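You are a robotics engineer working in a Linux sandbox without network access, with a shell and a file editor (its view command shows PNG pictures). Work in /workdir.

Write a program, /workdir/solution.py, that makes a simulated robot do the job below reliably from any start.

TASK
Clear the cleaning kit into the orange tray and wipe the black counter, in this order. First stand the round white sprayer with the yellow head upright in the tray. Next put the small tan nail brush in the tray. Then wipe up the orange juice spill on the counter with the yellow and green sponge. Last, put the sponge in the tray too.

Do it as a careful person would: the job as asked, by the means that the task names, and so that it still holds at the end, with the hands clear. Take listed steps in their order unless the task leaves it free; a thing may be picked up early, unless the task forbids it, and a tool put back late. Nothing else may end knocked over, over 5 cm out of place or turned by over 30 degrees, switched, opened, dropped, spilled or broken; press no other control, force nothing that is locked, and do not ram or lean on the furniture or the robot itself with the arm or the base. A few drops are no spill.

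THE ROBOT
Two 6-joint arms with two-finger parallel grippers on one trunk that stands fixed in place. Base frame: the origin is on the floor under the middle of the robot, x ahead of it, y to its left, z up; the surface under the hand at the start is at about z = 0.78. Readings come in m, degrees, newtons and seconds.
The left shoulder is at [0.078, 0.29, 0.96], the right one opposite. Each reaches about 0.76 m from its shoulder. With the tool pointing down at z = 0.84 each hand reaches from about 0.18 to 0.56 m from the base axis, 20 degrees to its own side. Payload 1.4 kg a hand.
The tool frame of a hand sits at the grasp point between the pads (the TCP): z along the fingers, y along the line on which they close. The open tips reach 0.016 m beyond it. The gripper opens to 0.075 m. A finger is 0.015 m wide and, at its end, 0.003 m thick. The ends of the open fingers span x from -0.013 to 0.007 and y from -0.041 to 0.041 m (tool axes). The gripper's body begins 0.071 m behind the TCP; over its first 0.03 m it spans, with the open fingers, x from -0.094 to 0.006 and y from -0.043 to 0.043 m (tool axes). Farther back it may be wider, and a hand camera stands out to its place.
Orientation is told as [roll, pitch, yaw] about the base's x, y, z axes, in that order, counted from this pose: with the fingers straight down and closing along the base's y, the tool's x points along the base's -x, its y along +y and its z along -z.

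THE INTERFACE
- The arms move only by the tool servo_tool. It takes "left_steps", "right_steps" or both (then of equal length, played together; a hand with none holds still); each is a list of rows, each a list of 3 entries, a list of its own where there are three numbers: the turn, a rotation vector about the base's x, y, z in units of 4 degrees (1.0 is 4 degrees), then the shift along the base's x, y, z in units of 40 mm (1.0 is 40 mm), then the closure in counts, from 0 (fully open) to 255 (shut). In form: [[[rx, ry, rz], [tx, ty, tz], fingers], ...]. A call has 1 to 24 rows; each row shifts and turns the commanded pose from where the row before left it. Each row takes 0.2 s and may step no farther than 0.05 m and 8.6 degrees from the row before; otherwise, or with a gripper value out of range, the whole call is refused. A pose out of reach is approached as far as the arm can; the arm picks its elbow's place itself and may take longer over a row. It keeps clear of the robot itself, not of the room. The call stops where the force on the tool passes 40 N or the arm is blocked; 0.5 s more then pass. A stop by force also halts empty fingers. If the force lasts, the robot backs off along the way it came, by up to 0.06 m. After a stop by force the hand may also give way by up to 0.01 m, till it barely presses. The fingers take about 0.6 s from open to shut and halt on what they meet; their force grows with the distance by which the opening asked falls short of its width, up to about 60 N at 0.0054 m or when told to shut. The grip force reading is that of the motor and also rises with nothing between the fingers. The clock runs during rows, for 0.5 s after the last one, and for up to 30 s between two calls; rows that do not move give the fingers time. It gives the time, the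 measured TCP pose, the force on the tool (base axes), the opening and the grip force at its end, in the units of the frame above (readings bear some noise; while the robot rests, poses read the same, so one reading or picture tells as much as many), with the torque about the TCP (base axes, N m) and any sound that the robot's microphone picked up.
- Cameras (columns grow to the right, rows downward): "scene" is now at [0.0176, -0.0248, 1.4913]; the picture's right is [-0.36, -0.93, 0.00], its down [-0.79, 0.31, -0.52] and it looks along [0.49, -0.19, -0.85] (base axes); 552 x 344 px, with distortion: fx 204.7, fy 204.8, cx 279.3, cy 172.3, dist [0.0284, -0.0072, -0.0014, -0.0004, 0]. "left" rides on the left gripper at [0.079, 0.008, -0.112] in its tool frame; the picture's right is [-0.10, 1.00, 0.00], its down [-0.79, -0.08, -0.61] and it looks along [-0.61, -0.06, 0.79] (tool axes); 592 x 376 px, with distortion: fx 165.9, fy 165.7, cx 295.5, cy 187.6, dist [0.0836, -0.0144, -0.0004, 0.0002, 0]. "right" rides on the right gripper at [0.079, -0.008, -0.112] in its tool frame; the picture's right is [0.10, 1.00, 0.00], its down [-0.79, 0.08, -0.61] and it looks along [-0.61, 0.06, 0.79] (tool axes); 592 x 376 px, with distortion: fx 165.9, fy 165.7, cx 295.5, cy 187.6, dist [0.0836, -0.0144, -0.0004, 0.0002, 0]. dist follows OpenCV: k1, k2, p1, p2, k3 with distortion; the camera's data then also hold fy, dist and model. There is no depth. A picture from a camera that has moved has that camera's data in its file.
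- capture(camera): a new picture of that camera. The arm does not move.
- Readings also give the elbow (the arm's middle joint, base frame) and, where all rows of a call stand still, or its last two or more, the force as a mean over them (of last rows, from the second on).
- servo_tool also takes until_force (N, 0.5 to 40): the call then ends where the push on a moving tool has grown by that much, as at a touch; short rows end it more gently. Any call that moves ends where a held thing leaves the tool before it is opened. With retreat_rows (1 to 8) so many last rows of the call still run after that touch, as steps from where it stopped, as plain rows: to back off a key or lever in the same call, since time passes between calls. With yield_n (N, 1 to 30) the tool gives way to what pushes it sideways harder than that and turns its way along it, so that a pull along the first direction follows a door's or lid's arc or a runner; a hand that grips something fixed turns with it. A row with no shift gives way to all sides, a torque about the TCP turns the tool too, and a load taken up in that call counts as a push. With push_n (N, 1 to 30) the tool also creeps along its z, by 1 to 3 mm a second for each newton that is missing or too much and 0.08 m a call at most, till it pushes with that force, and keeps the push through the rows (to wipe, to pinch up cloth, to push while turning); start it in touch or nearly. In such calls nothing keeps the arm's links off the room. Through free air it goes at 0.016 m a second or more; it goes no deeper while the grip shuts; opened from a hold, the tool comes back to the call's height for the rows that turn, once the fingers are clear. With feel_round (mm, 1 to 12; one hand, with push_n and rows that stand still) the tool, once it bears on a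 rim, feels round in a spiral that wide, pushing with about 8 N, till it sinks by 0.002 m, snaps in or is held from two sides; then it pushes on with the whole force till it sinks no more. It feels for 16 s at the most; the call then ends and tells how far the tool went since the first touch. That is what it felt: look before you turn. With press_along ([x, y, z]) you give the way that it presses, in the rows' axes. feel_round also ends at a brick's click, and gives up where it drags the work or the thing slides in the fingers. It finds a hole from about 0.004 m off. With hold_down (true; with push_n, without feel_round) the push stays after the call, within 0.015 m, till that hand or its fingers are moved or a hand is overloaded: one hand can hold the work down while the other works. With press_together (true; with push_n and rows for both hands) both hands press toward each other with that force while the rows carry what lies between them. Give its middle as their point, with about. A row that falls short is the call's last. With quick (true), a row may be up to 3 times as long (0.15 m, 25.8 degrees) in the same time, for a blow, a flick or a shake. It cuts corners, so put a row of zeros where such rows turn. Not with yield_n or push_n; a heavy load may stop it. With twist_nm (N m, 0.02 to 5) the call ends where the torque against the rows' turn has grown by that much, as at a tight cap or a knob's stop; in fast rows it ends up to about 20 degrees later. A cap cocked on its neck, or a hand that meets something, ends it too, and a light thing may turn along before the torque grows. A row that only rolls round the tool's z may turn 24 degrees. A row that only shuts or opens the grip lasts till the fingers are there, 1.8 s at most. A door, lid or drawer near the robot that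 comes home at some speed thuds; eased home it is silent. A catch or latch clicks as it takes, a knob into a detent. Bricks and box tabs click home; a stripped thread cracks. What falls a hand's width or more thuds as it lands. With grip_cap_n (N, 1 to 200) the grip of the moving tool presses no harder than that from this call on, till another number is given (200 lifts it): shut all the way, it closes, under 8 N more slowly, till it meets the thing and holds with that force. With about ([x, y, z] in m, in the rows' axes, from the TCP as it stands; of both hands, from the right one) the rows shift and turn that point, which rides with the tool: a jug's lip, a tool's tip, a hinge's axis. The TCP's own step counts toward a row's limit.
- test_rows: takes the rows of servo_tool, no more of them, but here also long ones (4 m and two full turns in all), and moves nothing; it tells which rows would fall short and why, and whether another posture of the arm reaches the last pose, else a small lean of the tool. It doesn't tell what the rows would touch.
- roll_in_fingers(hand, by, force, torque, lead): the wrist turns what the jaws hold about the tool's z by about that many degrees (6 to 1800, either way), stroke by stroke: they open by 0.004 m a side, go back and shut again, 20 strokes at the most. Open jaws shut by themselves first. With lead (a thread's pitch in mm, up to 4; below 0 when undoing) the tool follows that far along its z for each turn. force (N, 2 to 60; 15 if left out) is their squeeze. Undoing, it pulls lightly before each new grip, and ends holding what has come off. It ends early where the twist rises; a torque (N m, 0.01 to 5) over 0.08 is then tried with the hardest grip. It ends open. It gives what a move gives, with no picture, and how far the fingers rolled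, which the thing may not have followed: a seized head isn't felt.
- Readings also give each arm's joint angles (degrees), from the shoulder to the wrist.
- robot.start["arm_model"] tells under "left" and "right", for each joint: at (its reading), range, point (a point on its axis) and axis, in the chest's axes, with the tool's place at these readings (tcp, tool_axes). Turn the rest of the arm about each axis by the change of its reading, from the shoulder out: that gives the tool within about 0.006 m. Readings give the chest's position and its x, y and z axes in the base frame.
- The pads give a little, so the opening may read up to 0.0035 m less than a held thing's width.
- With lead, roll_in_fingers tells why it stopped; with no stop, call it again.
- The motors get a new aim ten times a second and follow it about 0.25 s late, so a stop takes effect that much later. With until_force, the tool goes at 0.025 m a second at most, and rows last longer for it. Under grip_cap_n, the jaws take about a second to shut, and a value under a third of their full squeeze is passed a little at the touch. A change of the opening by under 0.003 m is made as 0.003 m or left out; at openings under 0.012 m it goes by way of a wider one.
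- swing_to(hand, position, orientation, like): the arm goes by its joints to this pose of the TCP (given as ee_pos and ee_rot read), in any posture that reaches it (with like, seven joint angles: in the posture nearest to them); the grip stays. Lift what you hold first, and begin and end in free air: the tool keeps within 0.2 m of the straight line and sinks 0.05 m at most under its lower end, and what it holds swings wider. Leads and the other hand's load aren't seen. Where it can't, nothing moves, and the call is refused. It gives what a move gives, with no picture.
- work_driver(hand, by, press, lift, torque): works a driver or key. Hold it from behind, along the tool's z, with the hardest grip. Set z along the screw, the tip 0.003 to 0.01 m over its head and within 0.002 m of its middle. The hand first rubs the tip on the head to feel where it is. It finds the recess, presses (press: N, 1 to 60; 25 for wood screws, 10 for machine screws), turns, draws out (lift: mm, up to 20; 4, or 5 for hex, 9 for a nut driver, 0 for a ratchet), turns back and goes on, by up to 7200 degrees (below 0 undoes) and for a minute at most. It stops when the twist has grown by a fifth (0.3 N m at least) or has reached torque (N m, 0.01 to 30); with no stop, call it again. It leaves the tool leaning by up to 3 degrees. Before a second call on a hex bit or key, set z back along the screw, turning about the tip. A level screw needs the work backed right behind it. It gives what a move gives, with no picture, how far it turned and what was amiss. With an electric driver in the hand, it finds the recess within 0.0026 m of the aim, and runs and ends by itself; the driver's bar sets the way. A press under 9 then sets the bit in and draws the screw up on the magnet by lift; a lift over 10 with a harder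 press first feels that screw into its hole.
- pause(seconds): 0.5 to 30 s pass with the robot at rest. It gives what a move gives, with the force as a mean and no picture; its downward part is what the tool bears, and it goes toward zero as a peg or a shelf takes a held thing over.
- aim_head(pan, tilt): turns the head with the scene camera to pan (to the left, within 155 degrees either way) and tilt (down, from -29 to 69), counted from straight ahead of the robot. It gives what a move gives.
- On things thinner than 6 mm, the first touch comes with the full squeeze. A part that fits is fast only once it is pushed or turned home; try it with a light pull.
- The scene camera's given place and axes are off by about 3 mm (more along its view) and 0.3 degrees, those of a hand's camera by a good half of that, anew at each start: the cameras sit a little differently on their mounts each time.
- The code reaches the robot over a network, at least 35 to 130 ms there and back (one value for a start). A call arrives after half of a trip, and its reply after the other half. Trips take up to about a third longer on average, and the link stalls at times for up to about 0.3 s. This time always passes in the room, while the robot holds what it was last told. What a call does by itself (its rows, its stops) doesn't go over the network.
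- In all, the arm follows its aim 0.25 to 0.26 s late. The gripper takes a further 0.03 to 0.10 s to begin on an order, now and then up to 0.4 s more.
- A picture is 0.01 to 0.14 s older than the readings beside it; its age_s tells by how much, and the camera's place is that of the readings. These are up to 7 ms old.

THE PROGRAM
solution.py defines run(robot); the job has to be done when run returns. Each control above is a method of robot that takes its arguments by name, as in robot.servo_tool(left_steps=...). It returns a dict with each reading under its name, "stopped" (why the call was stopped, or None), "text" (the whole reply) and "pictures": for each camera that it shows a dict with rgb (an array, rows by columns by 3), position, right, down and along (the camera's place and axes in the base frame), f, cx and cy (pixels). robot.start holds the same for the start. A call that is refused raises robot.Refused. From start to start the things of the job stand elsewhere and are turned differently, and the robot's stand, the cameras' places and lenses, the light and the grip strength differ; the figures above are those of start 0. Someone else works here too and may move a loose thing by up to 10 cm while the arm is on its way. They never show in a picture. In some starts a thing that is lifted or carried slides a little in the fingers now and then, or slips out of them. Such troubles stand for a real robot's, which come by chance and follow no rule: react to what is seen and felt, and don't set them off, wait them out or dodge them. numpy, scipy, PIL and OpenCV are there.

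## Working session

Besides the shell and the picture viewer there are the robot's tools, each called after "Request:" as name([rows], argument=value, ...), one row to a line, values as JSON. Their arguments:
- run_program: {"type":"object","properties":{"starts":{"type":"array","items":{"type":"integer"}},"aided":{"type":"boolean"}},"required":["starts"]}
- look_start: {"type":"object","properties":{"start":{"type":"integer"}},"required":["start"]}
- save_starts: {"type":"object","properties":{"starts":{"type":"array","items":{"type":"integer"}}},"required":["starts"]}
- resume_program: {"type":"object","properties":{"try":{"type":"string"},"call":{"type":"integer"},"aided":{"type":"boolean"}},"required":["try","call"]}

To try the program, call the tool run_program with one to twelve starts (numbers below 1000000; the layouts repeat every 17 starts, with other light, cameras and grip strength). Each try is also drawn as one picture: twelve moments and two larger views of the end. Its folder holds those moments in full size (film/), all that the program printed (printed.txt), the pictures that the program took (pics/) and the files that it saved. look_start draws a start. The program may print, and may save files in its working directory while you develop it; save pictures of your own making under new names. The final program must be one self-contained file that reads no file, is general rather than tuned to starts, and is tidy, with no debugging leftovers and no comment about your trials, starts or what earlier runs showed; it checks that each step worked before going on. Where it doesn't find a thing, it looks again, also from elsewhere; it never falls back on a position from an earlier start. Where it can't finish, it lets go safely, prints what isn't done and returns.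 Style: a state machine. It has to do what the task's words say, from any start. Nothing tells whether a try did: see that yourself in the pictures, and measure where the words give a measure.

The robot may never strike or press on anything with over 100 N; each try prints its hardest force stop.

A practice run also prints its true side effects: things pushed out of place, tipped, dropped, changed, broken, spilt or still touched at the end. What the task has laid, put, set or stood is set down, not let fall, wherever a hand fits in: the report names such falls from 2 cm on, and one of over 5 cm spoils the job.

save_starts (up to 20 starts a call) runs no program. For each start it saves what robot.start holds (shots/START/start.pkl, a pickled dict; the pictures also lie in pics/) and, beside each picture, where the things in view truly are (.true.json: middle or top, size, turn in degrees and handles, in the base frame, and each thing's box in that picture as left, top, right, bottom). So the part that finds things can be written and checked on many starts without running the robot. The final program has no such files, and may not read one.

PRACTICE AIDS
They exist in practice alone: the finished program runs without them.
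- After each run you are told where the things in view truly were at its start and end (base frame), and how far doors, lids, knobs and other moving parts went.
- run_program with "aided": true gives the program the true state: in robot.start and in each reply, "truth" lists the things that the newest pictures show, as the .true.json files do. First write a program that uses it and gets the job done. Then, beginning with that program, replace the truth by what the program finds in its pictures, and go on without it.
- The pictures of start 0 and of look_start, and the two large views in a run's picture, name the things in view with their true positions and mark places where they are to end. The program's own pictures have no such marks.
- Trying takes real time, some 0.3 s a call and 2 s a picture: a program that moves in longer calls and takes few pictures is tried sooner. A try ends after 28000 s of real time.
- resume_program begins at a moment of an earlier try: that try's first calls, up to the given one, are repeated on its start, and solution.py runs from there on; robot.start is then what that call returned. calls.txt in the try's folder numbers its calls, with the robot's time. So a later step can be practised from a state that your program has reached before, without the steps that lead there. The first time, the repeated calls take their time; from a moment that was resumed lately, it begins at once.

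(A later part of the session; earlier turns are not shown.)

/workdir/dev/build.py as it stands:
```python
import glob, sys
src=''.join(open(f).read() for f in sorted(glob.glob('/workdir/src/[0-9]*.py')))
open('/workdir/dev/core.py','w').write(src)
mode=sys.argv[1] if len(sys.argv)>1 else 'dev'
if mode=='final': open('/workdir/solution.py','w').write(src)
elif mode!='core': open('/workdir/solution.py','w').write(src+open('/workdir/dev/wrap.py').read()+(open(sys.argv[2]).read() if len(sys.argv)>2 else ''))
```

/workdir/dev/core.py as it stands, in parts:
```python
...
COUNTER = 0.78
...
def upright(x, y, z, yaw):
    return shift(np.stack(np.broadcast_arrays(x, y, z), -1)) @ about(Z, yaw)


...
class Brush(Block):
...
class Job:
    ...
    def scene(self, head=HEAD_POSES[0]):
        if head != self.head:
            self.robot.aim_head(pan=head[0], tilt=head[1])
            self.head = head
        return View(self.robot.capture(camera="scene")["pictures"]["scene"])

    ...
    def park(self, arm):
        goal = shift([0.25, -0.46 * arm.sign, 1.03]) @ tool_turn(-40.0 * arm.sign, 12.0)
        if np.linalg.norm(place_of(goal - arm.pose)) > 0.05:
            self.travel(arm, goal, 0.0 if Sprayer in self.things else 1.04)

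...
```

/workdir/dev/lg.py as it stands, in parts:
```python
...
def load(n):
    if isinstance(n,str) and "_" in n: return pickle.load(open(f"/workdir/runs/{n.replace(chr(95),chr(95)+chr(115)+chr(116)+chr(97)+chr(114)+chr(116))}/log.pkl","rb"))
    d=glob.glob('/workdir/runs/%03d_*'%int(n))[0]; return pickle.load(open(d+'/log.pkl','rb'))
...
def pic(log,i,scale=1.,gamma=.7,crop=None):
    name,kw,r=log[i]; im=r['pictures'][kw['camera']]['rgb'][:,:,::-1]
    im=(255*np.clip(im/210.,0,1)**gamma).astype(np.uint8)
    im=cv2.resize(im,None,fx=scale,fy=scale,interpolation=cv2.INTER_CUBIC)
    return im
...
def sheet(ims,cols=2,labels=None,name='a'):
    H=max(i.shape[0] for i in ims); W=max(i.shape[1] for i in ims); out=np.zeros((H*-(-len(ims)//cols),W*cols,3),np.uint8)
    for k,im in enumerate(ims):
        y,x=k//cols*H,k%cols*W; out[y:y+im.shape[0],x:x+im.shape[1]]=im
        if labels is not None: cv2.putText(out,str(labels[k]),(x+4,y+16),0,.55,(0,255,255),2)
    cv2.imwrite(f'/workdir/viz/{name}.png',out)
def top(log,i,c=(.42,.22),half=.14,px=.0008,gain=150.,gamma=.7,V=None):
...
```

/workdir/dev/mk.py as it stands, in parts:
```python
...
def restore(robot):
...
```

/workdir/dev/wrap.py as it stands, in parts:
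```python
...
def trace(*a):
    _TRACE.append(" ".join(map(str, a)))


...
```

```bash
cd /workdir; cat > dev/t40.py <<'E'
import sys,glob,re,os
for d in sorted(sum([glob.glob('/workdir/runs/%s_*'%p) for p in sys.argv[1:]],[])):
    L=open(d+'/trace.txt').read().split('\n'); out=[]; spot=None; shape=None; wait=False; states=[]; held=[]
    for l in L:
        if l.startswith('STATE'):
            st=l.split()[1]; states.append(st)
            if wait and st!='survey':
                m=re.search(r"'%s': '\((\S+) (\S+) \S+ y(\S+) "%shape,l)
                if m and spot: out.append('%s %3.0f %3.0f y%3.0f'%(shape[:3],1000*(float(m[1])-spot[0]),1000*(float(m[2])-spot[1]),(float(m[3])-spot[2]+90)%180-90))
                else: out.append(shape[:3]+' ??')
                wait=False
            if st=='stow': shape=l.split()[2]; wait=True
        m=re.search(r"plan_spot \((\S+) (\S+) \S+ y(\S+) ",l)
        if m: spot=[float(x) for x in m.groups()]
        m=re.search(r"find_held \(array\(\[(.*)\]\), array\(\[(.*)\]\)",l)
        if m: held.append('%.0f/%.0f'%(max(abs(float(x)) for x in m[1].split(',')),1000*max(abs(float(x)) for x in m[2].split(','))))
        elif 'find_held' in l: held.append('-')
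    txt='\n'.join(L)
    print(os.path.basename(d).ljust(14),' | '.join(out),' '.join(held),'wipes',states.count('wipe'),'aside',states.count('set_aside'),'nudge',states.count('nudge'),'cling',txt.count('lies_flat False'),'left',txt.count('left the tool'))
E
python3 dev/t40.py 014 018 020
```

```text
014_start10    Spr   6  -6 y -2 | Bru   3  -5 y  0 | Spo  -3  -7 y  5 1/2 0/1 1/2 0/1 wipes 1 aside 1 nudge 0 cling 0 left 0
014_start11    Spr   4  -1 y -2 | Bru   6   3 y -2 | Spo   0   0 y  0 1/1 2/1 1/2 0/0 wipes 1 aside 0 nudge 0 cling 0 left 0
014_start12    Spr   2  -2 y -1 | Bru   7  -6 y -2 | Spo  18   6 y  4 1/1 1/1 1/2 1/0 wipes 1 aside 0 nudge 0 cling 0 left 2
014_start13      wipes 0 aside 0 nudge 0 cling 0 left 0
014_start14    Spr   4  -3 y -3 | Bru   2   3 y  2 | Spo  -2  -5 y -2 1/3 2/2 1/1 1/2 wipes 1 aside 0 nudge 0 cling 0 left 0
014_start15    Spr   5  -6 y  0 | Bru   4  -4 y  2 | Spo  -2  -2 y  3 1/1 1/3 1/2 0/1 wipes 1 aside 0 nudge 0 cling 0 left 0
014_start16    Spr   2  -2 y  0 | Bru   3  -4 y -1 | Spo  -2  -7 y  2 1/2 1/1 1/2 1/1 wipes 1 aside 0 nudge 0 cling 0 left 2
014_start2     Spr   4   1 y -4 | Bru   7  -1 y  0 1/2 1/2 1/2 1/1 wipes 0 aside 0 nudge 0 cling 0 left 2
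014_start3     Spr   2  -2 y  0 | Bru   7  -2 y  2 | Spo  23   5 y  5 1/2 1/2 1/3 0/1 wipes 1 aside 0 nudge 0 cling 0 left 2
014_start6     Spr   3  -1 y -3 | Bru  12  -5 y -2 1/1 1/2 1/2 1/1 wipes 0 aside 0 nudge 0 cling 0 left 0
018_start13    Spr   5  -2 y  1 | Bru   8   2 y  0 | Spo   3  -5 y  1 1/1 1/2 2/1 1/1 wipes 1 aside 0 nudge 0 cling 0 left 0
018_start19    Spr   5  -2 y  1 | Bru   6  -6 y  0 1/2 2/1 1/2 0/1 wipes 0 aside 0 nudge 0 cling 0 left 0
018_start2     Spr   4  -1 y -1 | Bru   7   0 y -1 | Spo   2  -1 y  0 1/3 1/1 1/4 0/1 wipes 1 aside 1 nudge 0 cling 0 left 0
018_start6     Spr   4   0 y -3 | Bru   5  -1 y  1 | Spo   5  -5 y -1 1/1 2/1 1/0 1/0 wipes 1 aside 0 nudge 0 cling 0 left 2
020_start17    Spr   2  -2 y -1 | Bru   7  -1 y  0 | Spo   7   0 y  2 1/2 2/3 2/4 1/2 wipes 1 aside 1 nudge 0 cling 0 left 2
020_start20    Spr   4  -2 y -3 | Bru   4  -2 y  0 | Spo   3  -5 y -1 2/4 2/3 1/4 1/0 wipes 1 aside 0 nudge 0 cling 0 left 0
020_start21    Spr   3   1 y -2 | Bru  10   0 y -1 | Spo  10  -7 y -1 0/1 1/1 1/2 1/0 wipes 1 aside 1 nudge 0 cling 0 left 0
020_start22    Spr   2  -4 y  6 | Bru   3  -2 y  0 | Spo   1   0 y  0 1/3 1/2 1/3 0/0 wipes 1 aside 1 nudge 0 cling 0 left 0
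020_start23    Spr   6   0 y -4 | Bru  -3  -7 y -2 | Spo  -3  -7 y  0 1/3 1/2 1/2 1/1 wipes 1 aside 0 nudge 0 cling 0 left 0
020_start25    Spr   4  -1 y  2 | Bru   4  -2 y  1 | Spo   4  -7 y -1 1/2 2/2 1/3 1/1 wipes 1 aside 0 nudge 0 cling 0 left 2
020_start27    Spr   4  -1 y -3 | Bru   6  -3 y  1 | Spo   3  -5 y  2 1/2 1/1 1/2 1/1 wipes 1 aside 1 nudge 0 cling 0 left 0
020_start33    Spr   4  -6 y -2 | Bru   3  -5 y  1 | Spo   3 -10 y  0 1/3 2/2 1/0 1/1 wipes 1 aside 1 nudge 0 cling 0 left 2
020_start36    Spr   9  -4 y  4 | Bru   8  -3 y -1 | Spo   8   2 y  1 1/1 1/2 1/4 0/0 wipes 1 aside 0 nudge 1 cling 0 left 6
020_start53    Spr   6  -1 y  1 | Bru   6   2 y  0 | Spo   2  -2 y  2 1/2 2/2 1/4 1/1 wipes 1 aside 0 nudge 1 cling 0 left 0
```

```bash
cd /workdir; python3 dev/build.py dev
```

```text
(no output)
```

Request:
run_program(starts=[1001,2002,3003,4004,5005,6006,7007,8008,9009,10010,11011,12012])

```text
start 1001: the program ran to its end; ended at 183 s after 119 calls; force stops 0; side effects: none; picture: runs/021_start1001/film.png
truly, at the start (base frame, m): water sprayer middle [0.41, -0.27, 0.851], turned -90.0 degrees; tray top [0.42, -0.03, 0.784], turned -90.0 degrees; nail brush middle [0.323, 0.173, 0.797], turned -165.0 degrees; sponge middle [0.597, 0.253, 0.796]; red trigger middle [0.41, -0.231, 0.924], turned to -0.0 degrees (shut 0.0, open 20.0); yellow spray head middle [0.41, -0.254, 0.88], turned -90.0 degrees; orange tray middle [0.42, -0.03, 0.809], turned -90.0 degrees; checked cloth middle [0.628, -0.184, 0.792], its own corners [[0.675, -0.123, 0.781], [0.551, -0.095, 0.781], [0.556, -0.281, 0.781], [0.668, -0.243, 0.781]], 52% lying open; empty soap carton middle [0.606, 0.384, 0.797], turned -104.0 degrees
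truly, at the end (base frame, m): water sprayer middle [0.456, -0.097, 0.855], turned -144.0 degrees; tray top [0.42, -0.03, 0.784], turned -90.0 degrees; nail brush middle [0.462, 0.019, 0.801], turned 91.0 degrees; sponge middle [0.386, -0.005, 0.8]; laundry capsule middle [0.591, 0.533, 0.794], turned 4.0 degrees; laundry capsule middle [0.589, 0.576, 0.794], turned -2.0 degrees; empty soap carton middle [0.606, 0.384, 0.797], turned -104.0 degrees; capsule box middle [0.62, 0.555, 0.8], turned -90.0 degrees
truly, parts that move: red trigger turns from 0 (shut) to 20 (open) degrees: -0 at the start, -0 to -0 on the way, -0 at the end; bathroom cleaner trigger turns from 0 (shut) to 20 (open) degrees: -0 at the start, -0 to -0 on the way, -0 at the end; top counter drawer slides from 0 (shut) to 420 (open) mm: 0 at the start, 0 to 0 on the way, 0 at the end; left cupboard door turns from 0 (shut) to 100 (open) degrees: 0 at the start, 0 to 0 on the way, 0 at the end
Done: the counter is wiped and the kit is in the tray.

start 2002: the program ran to its end; ended at 158 s after 115 calls; force stops 0; side effects: none; picture: runs/021_start2002/film.png
truly, at the start (base frame, m): water sprayer middle [0.46, -0.22, 0.851], turned -90.0 degrees; tray top [0.47, 0.02, 0.784], turned -90.0 degrees; nail brush middle [0.379, 0.229, 0.797], turned 27.0 degrees; sponge middle [0.619, 0.278, 0.796]; yellow spray head middle [0.46, -0.204, 0.88], turned -90.0 degrees; red trigger middle [0.46, -0.181, 0.924], turned to -0.0 degrees (shut 0.0, open 20.0); orange tray middle [0.47, 0.02, 0.809], turned -90.0 degrees
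truly, at the end (base frame, m): water sprayer middle [0.503, -0.044, 0.855], turned -147.0 degrees; tray top [0.47, 0.02, 0.784], turned -90.0 degrees; nail brush middle [0.508, 0.068, 0.801], turned -90.0 degrees; sponge middle [0.437, 0.06, 0.8]
truly, parts that move: red trigger turns from 0 (shut) to 20 (open) degrees: -0 at the start, -0 to -0 on the way, -0 at the end; bathroom cleaner trigger turns from 0 (shut) to 20 (open) degrees: -0 at the start, -0 to -0 on the way, -0 at the end; top counter drawer slides from 0 (shut) to 420 (open) mm: 0 at the start, 0 to 0 on the way, 0 at the end; left cupboard door turns from 0 (shut) to 100 (open) degrees: 0 at the start, 0 to 0 on the way, 0 at the end
Done: the counter is wiped and the kit is in the tray.

start 3003: the program ran to its end; ended at 204 s after 144 calls; force stops 0; side effects: nailbrush tipped; sponge was laid on the spill, not wiped over it; nail brush was let fall 4 cm into its place; picture: runs/021_start3003/film.png
truly, at the start (base frame, m): water sprayer middle [0.41, -0.27, 0.851], turned -90.0 degrees; tray top [0.42, -0.03, 0.784], turned -90.0 degrees; nail brush middle [0.329, 0.246, 0.797], turned -170.0 degrees; sponge middle [0.564, 0.175, 0.796]; red trigger middle [0.41, -0.231, 0.924], turned to -0.0 degrees (shut 0.0, open 20.0); yellow spray head middle [0.41, -0.254, 0.88], turned -90.0 degrees; orange tray middle [0.42, -0.03, 0.809], turned -90.0 degrees; checked cloth middle [0.628, -0.184, 0.792], its own corners [[0.675, -0.123, 0.781], [0.551, -0.095, 0.781], [0.556, -0.281, 0.781], [0.668, -0.243, 0.781]], 52% lying open; red-striped cloth middle [0.665, 0.015, 0.781], its own corners [[0.554, 0.104, 0.782], [0.565, -0.089, 0.782], [0.775, -0.07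, 0.781], [0.762, 0.12, 0.782]], 97% lying open
truly, at the end (base frame, m): water sprayer middle [0.452, -0.097, 0.855], turned -148.0 degrees; tray top [0.42, -0.03, 0.784], turned -90.0 degrees; nail brush middle [0.33, 0.296, 0.797], turned -168.0 degrees; sponge middle [0.564, 0.175, 0.796]; yellow spray head middle [0.466, -0.088, 0.884], turned -148.0 degrees; empty soap carton middle [0.606, 0.384, 0.797], turned -104.0 degrees
truly, parts that move: red trigger turns from 0 (shut) to 20 (open) degrees: -0 at the start, -0 to -0 on the way, -0 at the end; bathroom cleaner trigger turns from 0 (shut) to 20 (open) degrees: -0 at the start, -0 to -0 on the way, -0 at the end; top counter drawer slides from 0 (shut) to 420 (open) mm: 0 at the start, 0 to 0 on the way, 0 at the end; middle counter drawer slides from 0 (shut) to 420 (open) mm: 0 at the start, 0 to 0 on the way, 0 at the end
Setback in stow: stopped in row 5 (left hand): the held thing left the tool; the commanded pose is now the measured one
Setback in reach: the nail brush is not where it was
Setback in reach: the nail brush is not where it was
Setback in reach: the nail brush is not where it was
Setback in reach: the nail brush is not where it was
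Setback in reach: the nail brush is not where it was
Setback in reach: the nail brush is not where it was
Not done: put the nail brush in the tray; wipe up the juice; put the sponge in the tray

start 4004: the program ran to its end; ended at 174 s after 120 calls; force stops 0; side effects: none; picture: runs/021_start4004/film.png
truly, at the start (base frame, m): water sprayer middle [0.36, -0.22, 0.851], turned -90.0 degrees; tray top [0.367, 0.055, 0.784], turned -89.0 degrees; nail brush middle [0.291, 0.315, 0.797], turned 119.0 degrees; sponge middle [0.566, 0.27, 0.796]; red trigger middle [0.36, -0.181, 0.924], turned to -0.0 degrees (shut 0.0, open 20.0); yellow spray head middle [0.36, -0.204, 0.88], turned -90.0 degrees; orange tray middle [0.367, 0.055, 0.809], turned -89.0 degrees; empty soap carton middle [0.556, 0.434, 0.797], turned -104.0 degrees; checked cloth middle [0.578, -0.134, 0.792], its own corners [[0.625, -0.073, 0.781], [0.501, -0.045, 0.781], [0.506, -0.231, 0.781], [0.618, -0.193, 0.781]], 52% lying open; red-striped cloth middle [0.615, 0.065, 0.781], its own corners [[0.504, 0.154, 0.782], [0.515, -0.039, 0.782], [0.725, -0.02, 0.781], [0.712, 0.17, 0.782]], 97% lying open; top counter drawer middle [0.454, 0.415, 0.63], slid to 0.0 (shut 0.0, open 0.42); bathroom cleaner trigger middle [0.743, 0.254, 1.005], turned to -0.0 degrees (shut 0.0, open 20.0)
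truly, at the end (base frame, m): water sprayer middle [0.408, -0.012, 0.855], turned -132.0 degrees; tray top [0.367, 0.055, 0.784], turned -89.0 degrees; nail brush middle [0.325, 0.021, 0.801], turned 91.0 degrees; sponge middle [0.398, 0.11, 0.8]; empty soap carton middle [0.556, 0.434, 0.797], turned -104.0 degrees; laundry capsule middle [0.541, 0.583, 0.794], turned 4.0 degrees; laundry capsule middle [0.539, 0.626, 0.794], turned -2.0 degrees; capsule box middle [0.57, 0.605, 0.8], turned -90.0 degrees; laundry capsule middle [0.601, 0.584, 0.794], turned -4.0 degrees
truly, parts that move: red trigger turns from 0 (shut) to 20 (open) degrees: -0 at the start, -0 to -0 on the way, -0 at the end; top counter drawer slides from 0 (shut) to 420 (open) mm: 0 at the start, 0 to 0 on the way, 0 at the end; bathroom cleaner trigger turns from 0 (shut) to 20 (open) degrees: -0 at the start, -0 to -0 on the way, -0 at the end; middle counter drawer slides from 0 (shut) to 420 (open) mm: 0 at the start, 0 to 0 on the way, 0 at the end; left cupboard door turns from 0 (shut) to 100 (open) degrees: 0 at the start, 0 to 0 on the way, 0 at the end
Done: the counter is wiped and the kit is in the tray.

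start 5005: the program ran to its end; ended at 183 s after 129 calls; force stops 0; side effects: none; picture: runs/021_start5005/film.png
truly, at the start (base frame, m): water sprayer middle [0.36, -0.27, 0.851], turned -90.0 degrees; tray top [0.37, -0.03, 0.784], turned -90.0 degrees; nail brush middle [0.277, 0.25, 0.797], turned 168.0 degrees; sponge middle [0.548, 0.256, 0.796]; red trigger middle [0.36, -0.231, 0.924], turned to -0.0 degrees (shut 0.0, open 20.0); yellow spray head middle [0.36, -0.254, 0.88], turned -90.0 degrees; orange tray middle [0.37, -0.03, 0.809], turned -90.0 degrees; checked cloth middle [0.578, -0.184, 0.792], its own corners [[0.625, -0.123, 0.781], [0.501, -0.095, 0.781], [0.506, -0.281, 0.781], [0.618, -0.243, 0.781]], 52% lying open; red-striped cloth middle [0.615, 0.015, 0.781], its own corners [[0.504, 0.104, 0.782], [0.516, -0.089, 0.782], [0.725, -0.07, 0.781], [0.712, 0.12, 0.782]], 97% lying open; empty soap carton middle [0.556, 0.384, 0.797], turned -104.0 degrees
truly, at the end (base frame, m): water sprayer middle [0.404, -0.091, 0.855], turned -147.0 degrees; tray top [0.37, -0.03, 0.784], turned -90.0 degrees; nail brush middle [0.41, 0.015, 0.801], turned 91.0 degrees; sponge middle [0.339, 0.009, 0.8]; laundry capsule middle [0.541, 0.533, 0.794], turned 4.0 degrees; empty soap carton middle [0.556, 0.384, 0.797], turned -104.0 degrees; laundry capsule middle [0.539, 0.576, 0.794], turned -2.0 degrees; yellow spray head middle [0.418, -0.083, 0.884], turned -147.0 degrees; capsule box middle [0.57, 0.555, 0.8], turned -90.0 degrees; laundry capsule middle [0.601, 0.534, 0.794], turned -4.0 degrees; red trigger middle [0.437, -0.07, 0.928], turned to -0.0 degrees (shut 0.0, open 20.0)
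truly, parts that move: red trigger turns from 0 (shut) to 20 (open) degrees: -0 at the start, -0 to -0 on the way, -0 at the end; bathroom cleaner trigger turns from 0 (shut) to 20 (open) degrees: -0 at the start, -0 to -0 on the way, -0 at the end; top counter drawer slides from 0 (shut) to 420 (open) mm: 0 at the start, 0 to 0 on the way, 0 at the end; middle counter drawer slides from 0 (shut) to 420 (open) mm: 0 at the start, 0 to 0 on the way, 0 at the end; left cupboard door turns from 0 (shut) to 100 (open) degrees: 0 at the start, 0 to 0 on the way, 0 at the end
Done: the counter is wiped and the kit is in the tray.

start 6006: the program ran to its end; ended at 222 s after 160 calls; force stops 0; side effects: none; picture: runs/021_start6006/film.png
truly, at the start (base frame, m): water sprayer middle [0.41, -0.32, 0.851], turned -90.0 degrees; tray top [0.414, -0.068, 0.784], turned -98.0 degrees; nail brush middle [0.328, 0.16, 0.797], turned -142.0 degrees; sponge middle [0.618, 0.197, 0.796]; red trigger middle [0.41, -0.281, 0.924], turned to -0.0 degrees (shut 0.0, open 20.0); orange tray middle [0.414, -0.068, 0.809], turned -98.0 degrees; yellow spray head middle [0.41, -0.304, 0.88], turned -90.0 degrees; checked cloth middle [0.628, -0.234, 0.792], its own corners [[0.675, -0.173, 0.781], [0.551, -0.145, 0.781], [0.556, -0.331, 0.781], [0.668, -0.293, 0.781]], 52% lying open; red-striped cloth middle [0.665, -0.035, 0.781], its own corners [[0.554, 0.054, 0.782], [0.565, -0.139, 0.782], [0.775, -0.12, 0.781], [0.762, 0.07, 0.782]], 97% lying open; empty soap carton middle [0.606, 0.334, 0.797], turned -104.0 degrees
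truly, at the end (base frame, m): water sprayer middle [0.437, -0.137, 0.855], turned -156.0 degrees; tray top [0.414, -0.068, 0.784], turned -98.0 degrees; nail brush middle [0.382, -0.048, 0.801], turned 98.0 degrees; sponge middle [0.454, -0.029, 0.8]; yellow spray head middle [0.452, -0.13, 0.884], turned -156.0 degrees; laundry capsule middle [0.591, 0.483, 0.794], turned 4.0 degrees; red trigger middle [0.473, -0.121, 0.928], turned to -0.0 degrees (shut 0.0, open 20.0); laundry capsule middle [0.589, 0.526, 0.794], turned -2.0 degrees; empty soap carton middle [0.606, 0.334, 0.797], turned -104.0 degrees; capsule box middle [0.62, 0.505, 0.8], turned -90.0 degrees
truly, parts that move: red trigger turns from 0 (shut) to 20 (open) degrees: -0 at the start, -0 to -0 on the way, -0 at the end; bathroom cleaner trigger turns from 0 (shut) to 20 (open) degrees: -0 at the start, -0 to -0 on the way, -0 at the end; top counter drawer slides from 0 (shut) to 420 (open) mm: 0 at the start, 0 to 0 on the way, 0 at the end; middle counter drawer slides from 0 (shut) to 420 (open) mm: 0 at the start, 0 to 0 on the way, 0 at the end; left cupboard door turns from 0 (shut) to 100 (open) degrees: 0 at the start, 0 to 0 on the way, 0 at the end
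Setback in grasp: the nail brush has been moved
Done: the counter is wiped and the kit is in the tray.

start 7007: the program ran to its end; ended at 172 s after 121 calls; force stops 0; side effects: none; picture: runs/021_start7007/film.png
truly, at the start (base frame, m): water sprayer middle [0.36, -0.22, 0.851], turned -90.0 degrees; tray top [0.33, 0.014, 0.784], turned 90.0 degrees; nail brush middle [0.297, 0.327, 0.797], turned -120.0 degrees; sponge middle [0.564, 0.228, 0.796]; red trigger middle [0.36, -0.181, 0.924], turned to -0.0 degrees (shut 0.0, open 20.0); yellow spray head middle [0.36, -0.204, 0.88], turned -90.0 degrees; orange tray middle [0.33, 0.014, 0.809], turned 90.0 degrees; checked cloth middle [0.578, -0.134, 0.792], its own corners [[0.625, -0.073, 0.781], [0.501, -0.045, 0.781], [0.506, -0.231, 0.781], [0.618, -0.193, 0.781]], 52% lying open; empty soap carton middle [0.556, 0.434, 0.797], turned -104.0 degrees; red-striped cloth middle [0.615, 0.065, 0.781], its own corners [[0.504, 0.154, 0.782], [0.515, -0.039, 0.782], [0.725, -0.02, 0.781], [0.712, 0.17, 0.782]], 97% lying open; bathroom cleaner trigger middle [0.743, 0.254, 1.005], turned to -0.0 degrees (shut 0.0, open 20.0)
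truly, at the end (base frame, m): water sprayer middle [0.363, -0.051, 0.855], turned -131.0 degrees; tray top [0.33, 0.014, 0.784], turned 90.0 degrees; nail brush middle [0.372, 0.066, 0.801], turned 91.0 degrees; sponge middle [0.301, 0.043, 0.8]; empty soap carton middle [0.556, 0.434, 0.797], turned -104.0 degrees; laundry capsule middle [0.541, 0.583, 0.794], turned 4.0 degrees; laundry capsule middle [0.539, 0.626, 0.794], turned -2.0 degrees; capsule box middle [0.57, 0.605, 0.8], turned -90.0 degrees; laundry capsule middle [0.601, 0.584, 0.794], turned -4.0 degrees; yellow spray head middle [0.374, -0.039, 0.884], turned -131.0 degrees; top counter drawer middle [0.454, 0.415, 0.63], slid to 0.0 (shut 0.0, open 0.42)
truly, parts that move: red trigger turns from 0 (shut) to 20 (open) degrees: -0 at the start, -0 to -0 on the way, -0 at the end; bathroom cleaner trigger turns from 0 (shut) to 20 (open) degrees: -0 at the start, -0 to -0 on the way, -0 at the end; top counter drawer slides from 0 (shut) to 420 (open) mm: 0 at the start, 0 to 0 on the way, 0 at the end; middle counter drawer slides from 0 (shut) to 420 (open) mm: 0 at the start, 0 to 0 on the way, 0 at the end; left cupboard door turns from 0 (shut) to 100 (open) degrees: 0 at the start, 0 to 0 on the way, 0 at the end
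Done: the counter is wiped and the kit is in the tray.

start 8008: the program ran to its end; ended at 167 s after 114 calls; force stops 0; side effects: none; picture: runs/021_start8008/film.png
truly, at the start (base frame, m): water sprayer middle [0.46, -0.22, 0.851], turned -90.0 degrees; tray top [0.439, 0.004, 0.784], turned 80.0 degrees; nail brush middle [0.355, 0.317, 0.797], turned 108.0 degrees; sponge middle [0.619, 0.256, 0.796]; yellow spray head middle [0.46, -0.204, 0.88], turned -90.0 degrees; red trigger middle [0.46, -0.181, 0.924], turned to -0.0 degrees (shut 0.0, open 20.0); orange tray middle [0.439, 0.004, 0.809], turned 80.0 degrees
truly, at the end (base frame, m): water sprayer middle [0.459, -0.063, 0.855], turned -143.0 degrees; tray top [0.439, 0.004, 0.784], turned 80.0 degrees; nail brush middle [0.487, 0.048, 0.801], turned 96.0 degrees; sponge middle [0.411, 0.029, 0.8]
truly, parts that move: red trigger turns from 0 (shut) to 20 (open) degrees: -0 at the start, -0 to -0 on the way, -0 at the end; bathroom cleaner trigger turns from 0 (shut) to 20 (open) degrees: -0 at the start, -0 to -0 on the way, -0 at the end; top counter drawer slides from 0 (shut) to 420 (open) mm: 0 at the start, 0 to 0 on the way, 0 at the end; middle counter drawer slides from 0 (shut) to 420 (open) mm: 0 at the start, 0 to 0 on the way, 0 at the end; left cupboard door turns from 0 (shut) to 100 (open) degrees: 0 at the start, 0 to 0 on the way, 0 at the end
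Done: the counter is wiped and the kit is in the tray.

start 9009: the program ran to its end; ended at 171 s after 117 calls; force stops 0; side effects: none; picture: runs/021_start9009/film.png
truly, at the start (base frame, m): water sprayer middle [0.46, -0.27, 0.851], turned -90.0 degrees; tray top [0.47, -0.03, 0.784], turned -90.0 degrees; nail brush middle [0.37, 0.178, 0.797], turned 138.0 degrees; sponge middle [0.642, 0.262, 0.796]; yellow spray head middle [0.46, -0.254, 0.88], turned -90.0 degrees; red trigger middle [0.46, -0.231, 0.924], turned to -0.0 degrees (shut 0.0, open 20.0); orange tray middle [0.47, -0.03, 0.809], turned -90.0 degrees; empty soap carton middle [0.656, 0.384, 0.797], turned -104.0 degrees
truly, at the end (base frame, m): water sprayer middle [0.504, -0.096, 0.855], turned -147.0 degrees; tray top [0.47, -0.03, 0.784], turned -90.0 degrees; nail brush middle [0.427, -0.027, 0.801], turned 91.0 degrees; sponge middle [0.502, 0.009, 0.8]
truly, parts that move: red trigger turns from 0 (shut) to 20 (open) degrees: -0 at the start, -0 to -0 on the way, -0 at the end; bathroom cleaner trigger turns from 0 (shut) to 20 (open) degrees: -0 at the start, -0 to -0 on the way, -0 at the end; top counter drawer slides from 0 (shut) to 420 (open) mm: 0 at the start, 0 to 0 on the way, 0 at the end; left cupboard door turns from 0 (shut) to 100 (open) degrees: 0 at the start, 0 to 0 on the way, 0 at the end
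Done: the counter is wiped and the kit is in the tray.

start 10010: the program ran to its end; ended at 173 s after 120 calls; force stops 0; side effects: none; picture: runs/021_start10010/film.png
truly, at the start (base frame, m): water sprayer middle [0.36, -0.27, 0.851], turned -90.0 degrees; tray top [0.349, -0.038, 0.784], turned -95.0 degrees; nail brush middle [0.265, 0.282, 0.797], turned -112.0 degrees; sponge middle [0.553, 0.2, 0.796]; red trigger middle [0.36, -0.231, 0.924], turned to -0.0 degrees (shut 0.0, open 20.0); yellow spray head middle [0.36, -0.254, 0.88], turned -90.0 degrees; orange tray middle [0.349, -0.038, 0.809], turned -95.0 degrees; checked cloth middle [0.578, -0.184, 0.792], its own corners [[0.625, -0.123, 0.781], [0.501, -0.095, 0.781], [0.506, -0.281, 0.781], [0.618, -0.243, 0.781]], 52% lying open; red-striped cloth middle [0.615, 0.015, 0.781], its own corners [[0.504, 0.104, 0.782], [0.516, -0.089, 0.782], [0.725, -0.07, 0.781], [0.712, 0.12, 0.782]], 97% lying open; empty soap carton middle [0.556, 0.384, 0.797], turned -104.0 degrees; bathroom cleaner trigger middle [0.742, 0.204, 1.005], turned to -0.0 degrees (shut 0.0, open 20.0)
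truly, at the end (base frame, m): water sprayer middle [0.378, -0.106, 0.855], turned -137.0 degrees; tray top [0.349, -0.038, 0.784], turned -95.0 degrees; nail brush middle [0.399, 0.012, 0.801], turned 86.0 degrees; sponge middle [0.325, -0.009, 0.8]; laundry capsule middle [0.541, 0.533, 0.794], turned 4.0 degrees; empty soap carton middle [0.556, 0.384, 0.797], turned -104.0 degrees; laundry capsule middle [0.539, 0.576, 0.794], turned -2.0 degrees; yellow spray head middle [0.39, -0.095, 0.884], turned -137.0 degrees; capsule box middle [0.57, 0.555, 0.8], turned -90.0 degrees; laundry capsule middle [0.601, 0.534, 0.794], turned -4.0 degrees; red trigger middle [0.407, -0.08, 0.928], turned to -0.0 degrees (shut 0.0, open 20.0); laundry capsule middle [0.6, 0.577, 0.794], turned 3.0 degrees
truly, parts that move: red trigger turns from 0 (shut) to 20 (open) degrees: -0 at the start, -0 to -0 on the way, -0 at the end; bathroom cleaner trigger turns from 0 (shut) to 20 (open) degrees: -0 at the start, -0 to -0 on the way, -0 at the end; top counter drawer slides from 0 (shut) to 420 (open) mm: 0 at the start, 0 to 0 on the way, 0 at the end; middle counter drawer slides from 0 (shut) to 420 (open) mm: 0 at the start, 0 to 0 on the way, 0 at the end; left cupboard door turns from 0 (shut) to 100 (open) degrees: 0 at the start, 0 to 0 on the way, 0 at the end
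Done: the counter is wiped and the kit is in the tray.

start 11011: the program ran to its end; ended at 190 s after 138 calls; force stops 0; side effects: none; picture: runs/021_start11011/film.png
truly, at the start (base frame, m): water sprayer middle [0.41, -0.27, 0.851], turned -90.0 degrees; tray top [0.42, -0.03, 0.784], turned -90.0 degrees; nail brush middle [0.314, 0.182, 0.797], turned 68.0 degrees; sponge middle [0.585, 0.18, 0.796]; yellow spray head middle [0.41, -0.254, 0.88], turned -90.0 degrees; red trigger middle [0.41, -0.231, 0.924], turned to -0.0 degrees (shut 0.0, open 20.0); orange tray middle [0.42, -0.03, 0.809], turned -90.0 degrees; empty soap carton middle [0.606, 0.384, 0.797], turned -104.0 degrees
truly, at the end (base frame, m): water sprayer middle [0.451, -0.094, 0.855], turned -148.0 degrees; tray top [0.42, -0.03, 0.784], turned -90.0 degrees; nail brush middle [0.465, 0.018, 0.801], turned -90.0 degrees; sponge middle [0.41, 0.009, 0.8]; laundry capsule middle [0.591, 0.533, 0.794], turned 4.0 degrees; laundry capsule middle [0.589, 0.576, 0.794], turned -2.0 degrees; empty soap carton middle [0.606, 0.384, 0.797], turned -104.0 degrees; yellow spray head middle [0.465, -0.086, 0.884], turned -148.0 degrees; capsule box middle [0.62, 0.555, 0.8], turned -90.0 degrees
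truly, parts that move: red trigger turns from 0 (shut) to 20 (open) degrees: -0 at the start, -0 to -0 on the way, -0 at the end; bathroom cleaner trigger turns from 0 (shut) to 20 (open) degrees: -0 at the start, -0 to -0 on the way, -0 at the end; top counter drawer slides from 0 (shut) to 420 (open) mm: 0 at the start, 0 to 0 on the way, 0 at the end; middle counter drawer slides from 0 (shut) to 420 (open) mm: 0 at the start, 0 to 0 on the way, 0 at the end; left cupboard door turns from 0 (shut) to 100 (open) degrees: 0 at the start, 0 to 0 on the way, 0 at the end
Setback in stow: stopped in row 5 (left hand): the held thing left the tool; the commanded pose is now the measured one
Done: the counter is wiped and the kit is in the tray.

start 12012: the program ran to its end; ended at 227 s after 163 calls; force stops 0; side effects: none; picture: runs/021_start12012/film.png
truly, at the start (base frame, m): water sprayer middle [0.46, -0.27, 0.851], turned -90.0 degrees; tray top [0.47, -0.03, 0.784], turned -90.0 degrees; nail brush middle [0.365, 0.174, 0.797], turned 106.0 degrees; sponge middle [0.707, 0.194, 0.796]; yellow spray head middle [0.46, -0.254, 0.88], turned -90.0 degrees; red trigger middle [0.46, -0.231, 0.924], turned to -0.0 degrees (shut 0.0, open 20.0); orange tray middle [0.47, -0.03, 0.809], turned -90.0 degrees
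truly, at the end (base frame, m): water sprayer middle [0.491, -0.091, 0.855], turned -148.0 degrees; tray top [0.47, -0.03, 0.784], turned -90.0 degrees; nail brush middle [0.424, -0.013, 0.801], turned 90.0 degrees; sponge middle [0.5, 0.014, 0.8]
truly, parts that move: red trigger turns from 0 (shut) to 20 (open) degrees: -0 at the start, -0 to -0 on the way, -0 at the end; bathroom cleaner trigger turns from 0 (shut) to 20 (open) degrees: -0 at the start, -0 to -0 on the way, -0 at the end; top counter drawer slides from 0 (shut) to 420 (open) mm: 0 at the start, 0 to 0 on the way, 0 at the end; left cupboard door turns from 0 (shut) to 100 (open) degrees: 0 at the start, 0 to 0 on the way, 0 at the end
Setback in stow: stopped in row 6 (left hand): the held thing left the tool; the commanded pose is now the measured one
Done: the counter is wiped and the kit is in the tray.
```

```bash
cd /workdir; for s in 3003 11011 12012; do echo == $s; grep -n -B9 -A14 "SETBACK stopped" runs/021_start$s/trace.txt | sed -E 's/^[0-9]+[-:]//; s/^(STATE [a-z_]+ [A-Za-z]+) .*(.Brush.: .[^)]*\)).*/\1 \2/' | grep -v -E "find_tray|plan_grips" | cut -c1-190; done; python3 dev/t40.py 021
```

```text
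== 3003
  #57 t80.0 servo l x1  [0.3255, 0.2478, 0.8087] [0.3, -15.5, 13.9] [-0.3, -0.7, 1.7] 0.0619 0.0   err -2.0 -1.9 0.1
  #58 t80.8 servo l x1  [0.323, 0.2504, 0.7993] [0.8, -14.9, 13.8] [0.3, -1.1, 1.9] 0.0619 0.1   err 3.0 1.2 0.7
  #59 capture left
  #60 t83.1 servo l x6  [0.3224, 0.2507, 0.7988] [0.9, -14.7, 13.8] [-0.6, -0.3, 2.2] 0.0353 52.2  
  #61 t84.5 servo l x4  [0.3231, 0.2512, 0.8245] [1.0, -14.7, 13.9] [-0.7, -1.7, -3.4] 0.0353 52.1   err -0.8 0.5 -0.5
  #62 capture left
STATE stow Brush 'Brush': '(0.329 0.242 0.780 y11 t0)
    plan_spot (0.467 0.009 0.784 y-90 t0)
  #63 t88.7 servo l x18  [0.3464, 0.2352, 0.8705] [0.8, -13.3, 4.4] [-0.4, -0.3, 0.0] 0.0 34.4 stopped in row 5 (left hand): the held thing left the tool; the commanded pose is now the measu
SETBACK stopped in row 5 (left hand): the held thing left the tool; the commanded pose is now the measured one
STATE recover Brush 'Brush': '(0.329 0.242 0.780 y11 t0)
  #64 t90.4 servo l x4  [0.3464, 0.2353, 0.8705] [0.8, -13.3, 4.4] [0.3, 0.4, 0.1] 0.0475 0.1  
  #65 t92.2 servo l x6  [0.3246, 0.2338, 0.9375] [0.6, -13.1, 4.2] [-0.4, 0.6, -2.4] 0.0475 0.0   err 0.4 -0.3 -0.6
STATE survey Brush {'Tray': '(0.422 -0.036 0.780 y90 t0)', 'Sprayer': '(0.458 -0.104 0.784 y27 t0)', 'Sponge': '(0.566 0.168 0.780 y1 t0)'} juice None cpu 8.0
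  #66 t95.0 servo l x11  [0.2545, 0.4521, 1.0301] [-0.4, -6.6, 44.0] [-1.9, -2.0, -3.2] 0.0475 0.0  
  #67 capture scene
  #68 t97.0 aim_h l x0 {'pan': 25, 'tilt': 55} [0.2546, 0.4521, 1.0302] [-0.4, -6.6, 44.0] [-1.9, -2.4, -2.9] 0.0475 0.0  
  #69 capture scene
STATE reach Brush 'Brush': '(0.329 0.286 0.780 y13 t0)
  #70 t98.3 servo l x1  [0.2548, 0.4519, 1.0303] [-0.4, -6.6, 43.9] [-2.2, -1.3, -2.6] 0.0624 0.1  
== 11011
  #56 t74.3 servo l x1  [0.3132, 0.1895, 0.8167] [1.1, -21.1, -109.6] [0.6, 1.3, 2.9] 0.0619 0.0   err -0.3 -0.8 -0.2
  #57 t75.1 servo l x1  [0.3126, 0.1864, 0.8089] [1.2, -21.1, -109.7] [0.6, 1.5, 2.6] 0.0619 0.0   err -0.4 -0.2 0.3
  #58 capture left
  #59 t77.2 servo l x6  [0.3128, 0.1866, 0.8084] [1.2, -21.1, -109.7] [0.0, -0.1, 2.4] 0.0351 58.4  
  #60 t78.5 servo l x4  [0.3118, 0.1873, 0.8333] [0.9, -21.2, -109.5] [0.1, -0.2, -3.1] 0.0351 58.7   err 0.3 -1.2 -0.0
  #61 capture left
STATE stow Brush 'Brush': '(0.306 0.185 0.780 y68 t0)
    plan_spot (0.368 -0.003 0.784 y90 t0)
  #62 t83.2 servo l x13  [0.331, 0.1611, 0.9098] [0.9, -20.5, -106.1] [0.8, 0.4, -0.4] 0.0 44.9 stopped in row 5 (left hand): the held thing left the tool; the commanded pose is now the meas
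SETBACK stopped in row 5 (left hand): the held thing left the tool; the commanded pose is now the measured one
STATE recover Brush 'Brush': '(0.306 0.185 0.780 y68 t0)
  #63 t84.9 servo l x4  [0.331, 0.1611, 0.9098] [0.9, -20.5, -106.0] [0.2, -0.2, -0.6] 0.0476 0.0  
  #64 t86.8 servo l x6  [0.3377, 0.1838, 0.9749] [0.5, -20.2, -105.8] [-3.1, 0.9, -3.9] 0.0476 0.1   err 0.3 -1.4 0.8
STATE survey Brush {'Tray': '(0.413 -0.029 0.780 y90 t0)', 'Sprayer': '(0.448 -0.095 0.784 y25 t0)', 'Sponge': '(0.577 0.180 0.780 y-2 t0)'} juice None cpu 8.9
  #65 t92.2 servo l x24  [0.2868, 0.4358, 1.0278] [-1.5, -13.2, 21.5] [1.0, 1.7, 0.2] 0.0476 0.1  
  #66 t93.8 servo l x5  [0.2639, 0.4663, 1.0369] [-1.6, -14.4, 43.2] [0.1, -0.2, -1.2] 0.0476 0.0  
  #67 capture scene
STATE reach Brush 'Brush': '(0.293 0.198 0.780 y34 t0)
  #68 t95.5 servo l x1  [0.264, 0.4662, 1.037] [-1.6, -14.4, 43.3] [0.6, -0.4, -1.2] 0.0624 0.0  
  #69 t98.7 servo l x13  [0.2807, 0.1778, 0.8786] [-4.4, -19.8, 38.1] [1.7, 0.5, 1.7] 0.0624 0.1  
== 12012
  #56 t75.9 servo l x1  [0.3592, 0.1805, 0.8138] [-4.2, -19.8, -68.3] [-0.6, 1.9, 3.2] 0.062 0.0   err -1.1 1.2 -0.2
  #57 t76.8 servo l x1  [0.3576, 0.1795, 0.8058] [-4.4, -19.7, -68.6] [-0.6, 1.2, 2.9] 0.062 0.1   err 1.0 -0.6 -0.3
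  #58 capture left
  #59 t79.0 servo l x6  [0.3578, 0.1794, 0.8053] [-4.4, -19.7, -68.6] [-1.0, 1.5, 1.4] 0.0352 56.1  
  #60 t80.5 servo l x4  [0.356, 0.1801, 0.8302] [-4.4, -19.6, -68.6] [-0.5, 0.0, -2.5] 0.0352 56.2   err 1.1 -1.6 -0.3
  #61 capture left
STATE stow Brush 'Brush': '(0.362 0.182 0.780 y105 t0)
    plan_spot (0.426 -0.004 0.784 y105 t0)
  #62 t84.2 servo l x13  [0.3878, 0.1377, 0.9115] [-4.4, -19.7, -68.8] [0.4, -0.3, -0.7] 0.0 41.6 stopped in row 6 (left hand): the held thing left the tool; the commanded pose is now the me
SETBACK stopped in row 6 (left hand): the held thing left the tool; the commanded pose is now the measured one
STATE recover Brush 'Brush': '(0.362 0.182 0.780 y105 t0)
  #63 t85.9 servo l x4  [0.3878, 0.1379, 0.9114] [-4.4, -19.6, -68.8] [0.0, -0.4, -0.7] 0.0478 0.1  
  #64 t87.7 servo l x6  [0.3801, 0.1614, 0.9767] [-4.4, -19.2, -68.9] [-1.6, -0.1, -2.4] 0.0478 0.1   err 1.2 -1.5 0.2
STATE survey Brush {'Tray': '(0.471 -0.024 0.780 y90 t0)', 'Sprayer': '(0.499 -0.087 0.784 y24 t0)', 'Sponge': '(0.706 0.200 0.780 y13 t0)'} juice None cpu 6.7
  #65 t93.2 servo l x24  [0.2622, 0.4427, 1.035] [-2.4, -10.4, 45.7] [3.4, 1.1, 0.5] 0.0478 0.0  
  #66 t94.0 servo l x1  [0.2622, 0.4427, 1.035] [-2.4, -10.4, 45.7] [2.6, 0.4, 0.6] 0.0478 0.0  
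  #67 capture scene
STATE reach Brush 'Brush': '(0.360 0.189 0.780 y117 t0)
  #68 t95.9 servo l x1  [0.2617, 0.4428, 1.0356] [-2.3, -10.7, 45.7] [2.5, 1.1, 1.7] 0.0617 0.1  
  #69 t101.1 servo l x23  [0.3439, 0.206, 0.8718] [-4.2, -18.9, -57.0] [2.0, 0.2, 1.8] 0.0617 0.0  
021_start1001  Spr   8  -4 y  1 | Bru  -1  -2 y -1 | Spo  -4  -4 y -2 1/2 2/4 2/4 1/1 wipes 1 aside 0 nudge 0 cling 0 left 2
021_start10010 Spr   6  -3 y -3 | Bru   4  -2 y -1 | Spo   5  -7 y -1 1/1 2/3 1/1 1/1 wipes 1 aside 0 nudge 0 cling 0 left 0
021_start11011 Spr   1  -1 y -5 | Bru -62 188 y-22 | Bru   1  -3 y -1 | Spo  20   0 y  3 2/4 2/3 1/3 0/1 wipes 1 aside 0 nudge 0 cling 0 left 5
021_start12012 Spr   3   2 y -6 | Bru -64 186 y  0 | Bru   8  -3 y  0 | Spo   4  -4 y  1 0/21 1/2 1/2 0/0 wipes 1 aside 1 nudge 0 cling 0 left 3
021_start2002  Spr   5   0 y  1 | Bru   1  -2 y -1 | Spo  -2  -8 y -1 1/1 1/1 1/1 1/0 wipes 1 aside 0 nudge 0 cling 0 left 0
021_start3003  Spr   2  -3 y -3 | Bru -138 233 y-79 1/1 1/2 1/3 1/0 wipes 0 aside 0 nudge 0 cling 0 left 3
021_start4004  Spr   8  -3 y  0 | Bru  11  -8 y -1 | Spo  14  -3 y  1 1/3 1/2 1/3 0/0 wipes 1 aside 0 nudge 0 cling 0 left 2
021_start5005  Spr   3   2 y  1 | Bru   4  -5 y  0 | Spo   0 -10 y  0 1/2 1/1 1/0 1/1 wipes 1 aside 0 nudge 0 cling 0 left 2
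021_start6006  Spr   2  -2 y  1 | Bru   7  -6 y -1 | Spo   4 -10 y  1 1/13 1/1 1/2 1/1 wipes 1 aside 1 nudge 0 cling 0 left 4
021_start7007  Spr   3  -2 y -1 | Bru   4  -3 y -1 | Spo   1  -3 y  0 1/1 1/2 1/3 0/0 wipes 1 aside 0 nudge 0 cling 0 left 0
021_start8008  Spr   1   2 y -2 | Bru   1  -3 y -1 | Spo  -3  -9 y  0 0/14 1/1 1/2 0/1 wipes 1 aside 0 nudge 0 cling 0 left 2
021_start9009  Spr   6  -4 y -2 | Bru   5  -3 y  1 | Spo   3  -5 y  1 1/2 1/3 1/3 0/0 wipes 1 aside 0 nudge 0 cling 0 left 0
```

```bash
cd /workdir; python3 - <<'E'
import sys; sys.path.insert(0,'/workdir/dev')
from lg import *
log=load('021_3003')
ids=[i for i in range(66,90) if log[i][0]=='capture']; print([(i,log[i][1]['camera']) for i in ids])
a=pic(log,69,3.)[330:330+376*1+100,500:1092+200]
hand=[i for i in ids if log[i][1]['camera']=='left'][0]
pre=[i for i in range(45,58) if log[i][0]=='capture' and log[i][1]['camera']=='left'][0]
sheet([cv2.resize(top(log,67,(.33,.27),.1,.0005),(376,376)),cv2.resize(top(log,69,(.33,.27),.1,.0005),(376,376))],2,name='b')
sheet([pic(log,pre),pic(log,hand),cv2.imread('/workdir/viz/b.png')[:,:592],pic(log,62)],2,[pre,hand,'67/69',62])
E
```

```text
[(67, 'scene'), (69, 'scene'), (72, 'left'), (77, 'scene'), (79, 'scene'), (81, 'scene'), (85, 'left'), (87, 'left')]
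```

View /workdir/viz/a.png

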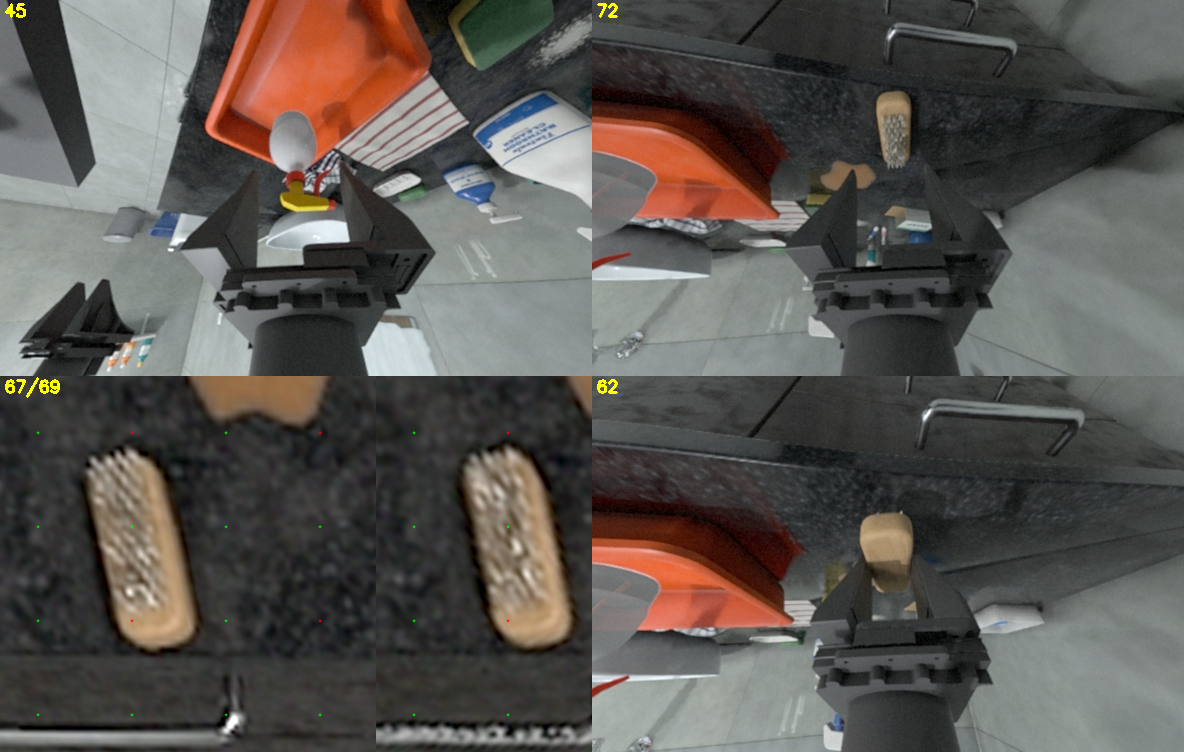

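```bash
cd /workdir; cat > dev/x_flip.py <<'E'

@_wrapped
def run(robot):
    J, state = restore(robot)
    P = upright(0.329, 0.292, COUNTER, 12.0)
    J.things[Brush] = P
    J.look_closely = lambda: P
    Brush.fingertips_at = 0.004
    state = J.reach
    while state != J.survey:
        state = state()
    J.park(J.arm); J.scene()
E
python3 dev/mk.py 021_3003 69 dev/x_flip.py | cut -c1-100
```

```text
state reach [(0, 'survey'), (4, 'calibrate'), (12, 'reach'), (16, 'grasp'), (29, 'stow'), (39, 'surv
```

Request:
resume_program(try="021_start3003", call=69)

```text
start 3003: the program ran to its end; ended at 137 s after 32 calls; force stops 0; side effects: nailbrush tipped; sponge was laid on the spill, not wiped over it; picture: runs/022_start3003/film.png
truly, at the start (base frame, m): water sprayer middle [0.41, -0.27, 0.851], turned -90.0 degrees; tray top [0.42, -0.03, 0.784], turned -90.0 degrees; nail brush middle [0.329, 0.246, 0.797], turned -170.0 degrees; sponge middle [0.564, 0.175, 0.796]; red trigger middle [0.41, -0.231, 0.924], turned to -0.0 degrees (shut 0.0, open 20.0); yellow spray head middle [0.41, -0.254, 0.88], turned -90.0 degrees; orange tray middle [0.42, -0.03, 0.809], turned -90.0 degrees; checked cloth middle [0.628, -0.184, 0.792], its own corners [[0.675, -0.123, 0.781], [0.551, -0.095, 0.781], [0.556, -0.281, 0.781], [0.668, -0.243, 0.781]], 52% lying open; red-striped cloth middle [0.665, 0.015, 0.781], its own corners [[0.554, 0.104, 0.782], [0.565, -0.089, 0.782], [0.775, -0.07, 0.781], [0.762, 0.12, 0.782]], 97% lying open
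truly, at the end (base frame, m): water sprayer middle [0.452, -0.097, 0.855], turned -148.0 degrees; tray top [0.42, -0.03, 0.784], turned -90.0 degrees; nail brush middle [0.379, -0.005, 0.801], turned 92.0 degrees; sponge middle [0.564, 0.175, 0.796]; laundry capsule middle [0.591, 0.533, 0.794], turned 4.0 degrees; laundry capsule middle [0.589, 0.576, 0.794], turned -2.0 degrees; yellow spray head middle [0.466, -0.089, 0.884], turned -148.0 degrees; empty soap carton middle [0.606, 0.384, 0.797], turned -104.0 degrees
truly, parts that move: red trigger turns from 0 (shut) to 20 (open) degrees: -0 at the start, -0 to -0 on the way, -0 at the end; bathroom cleaner trigger turns from 0 (shut) to 20 (open) degrees: -0 at the start, -0 to -0 on the way, -0 at the end; top counter drawer slides from 0 (shut) to 420 (open) mm: 0 at the start, 0 to 0 on the way, 0 at the end; middle counter drawer slides from 0 (shut) to 420 (open) mm: 0 at the start, 0 to 0 on the way, 0 at the end; left cupboard door turns from 0 (shut) to 100 (open) degrees: 0 at the start, 0 to 0 on the way, 0 at the end
```

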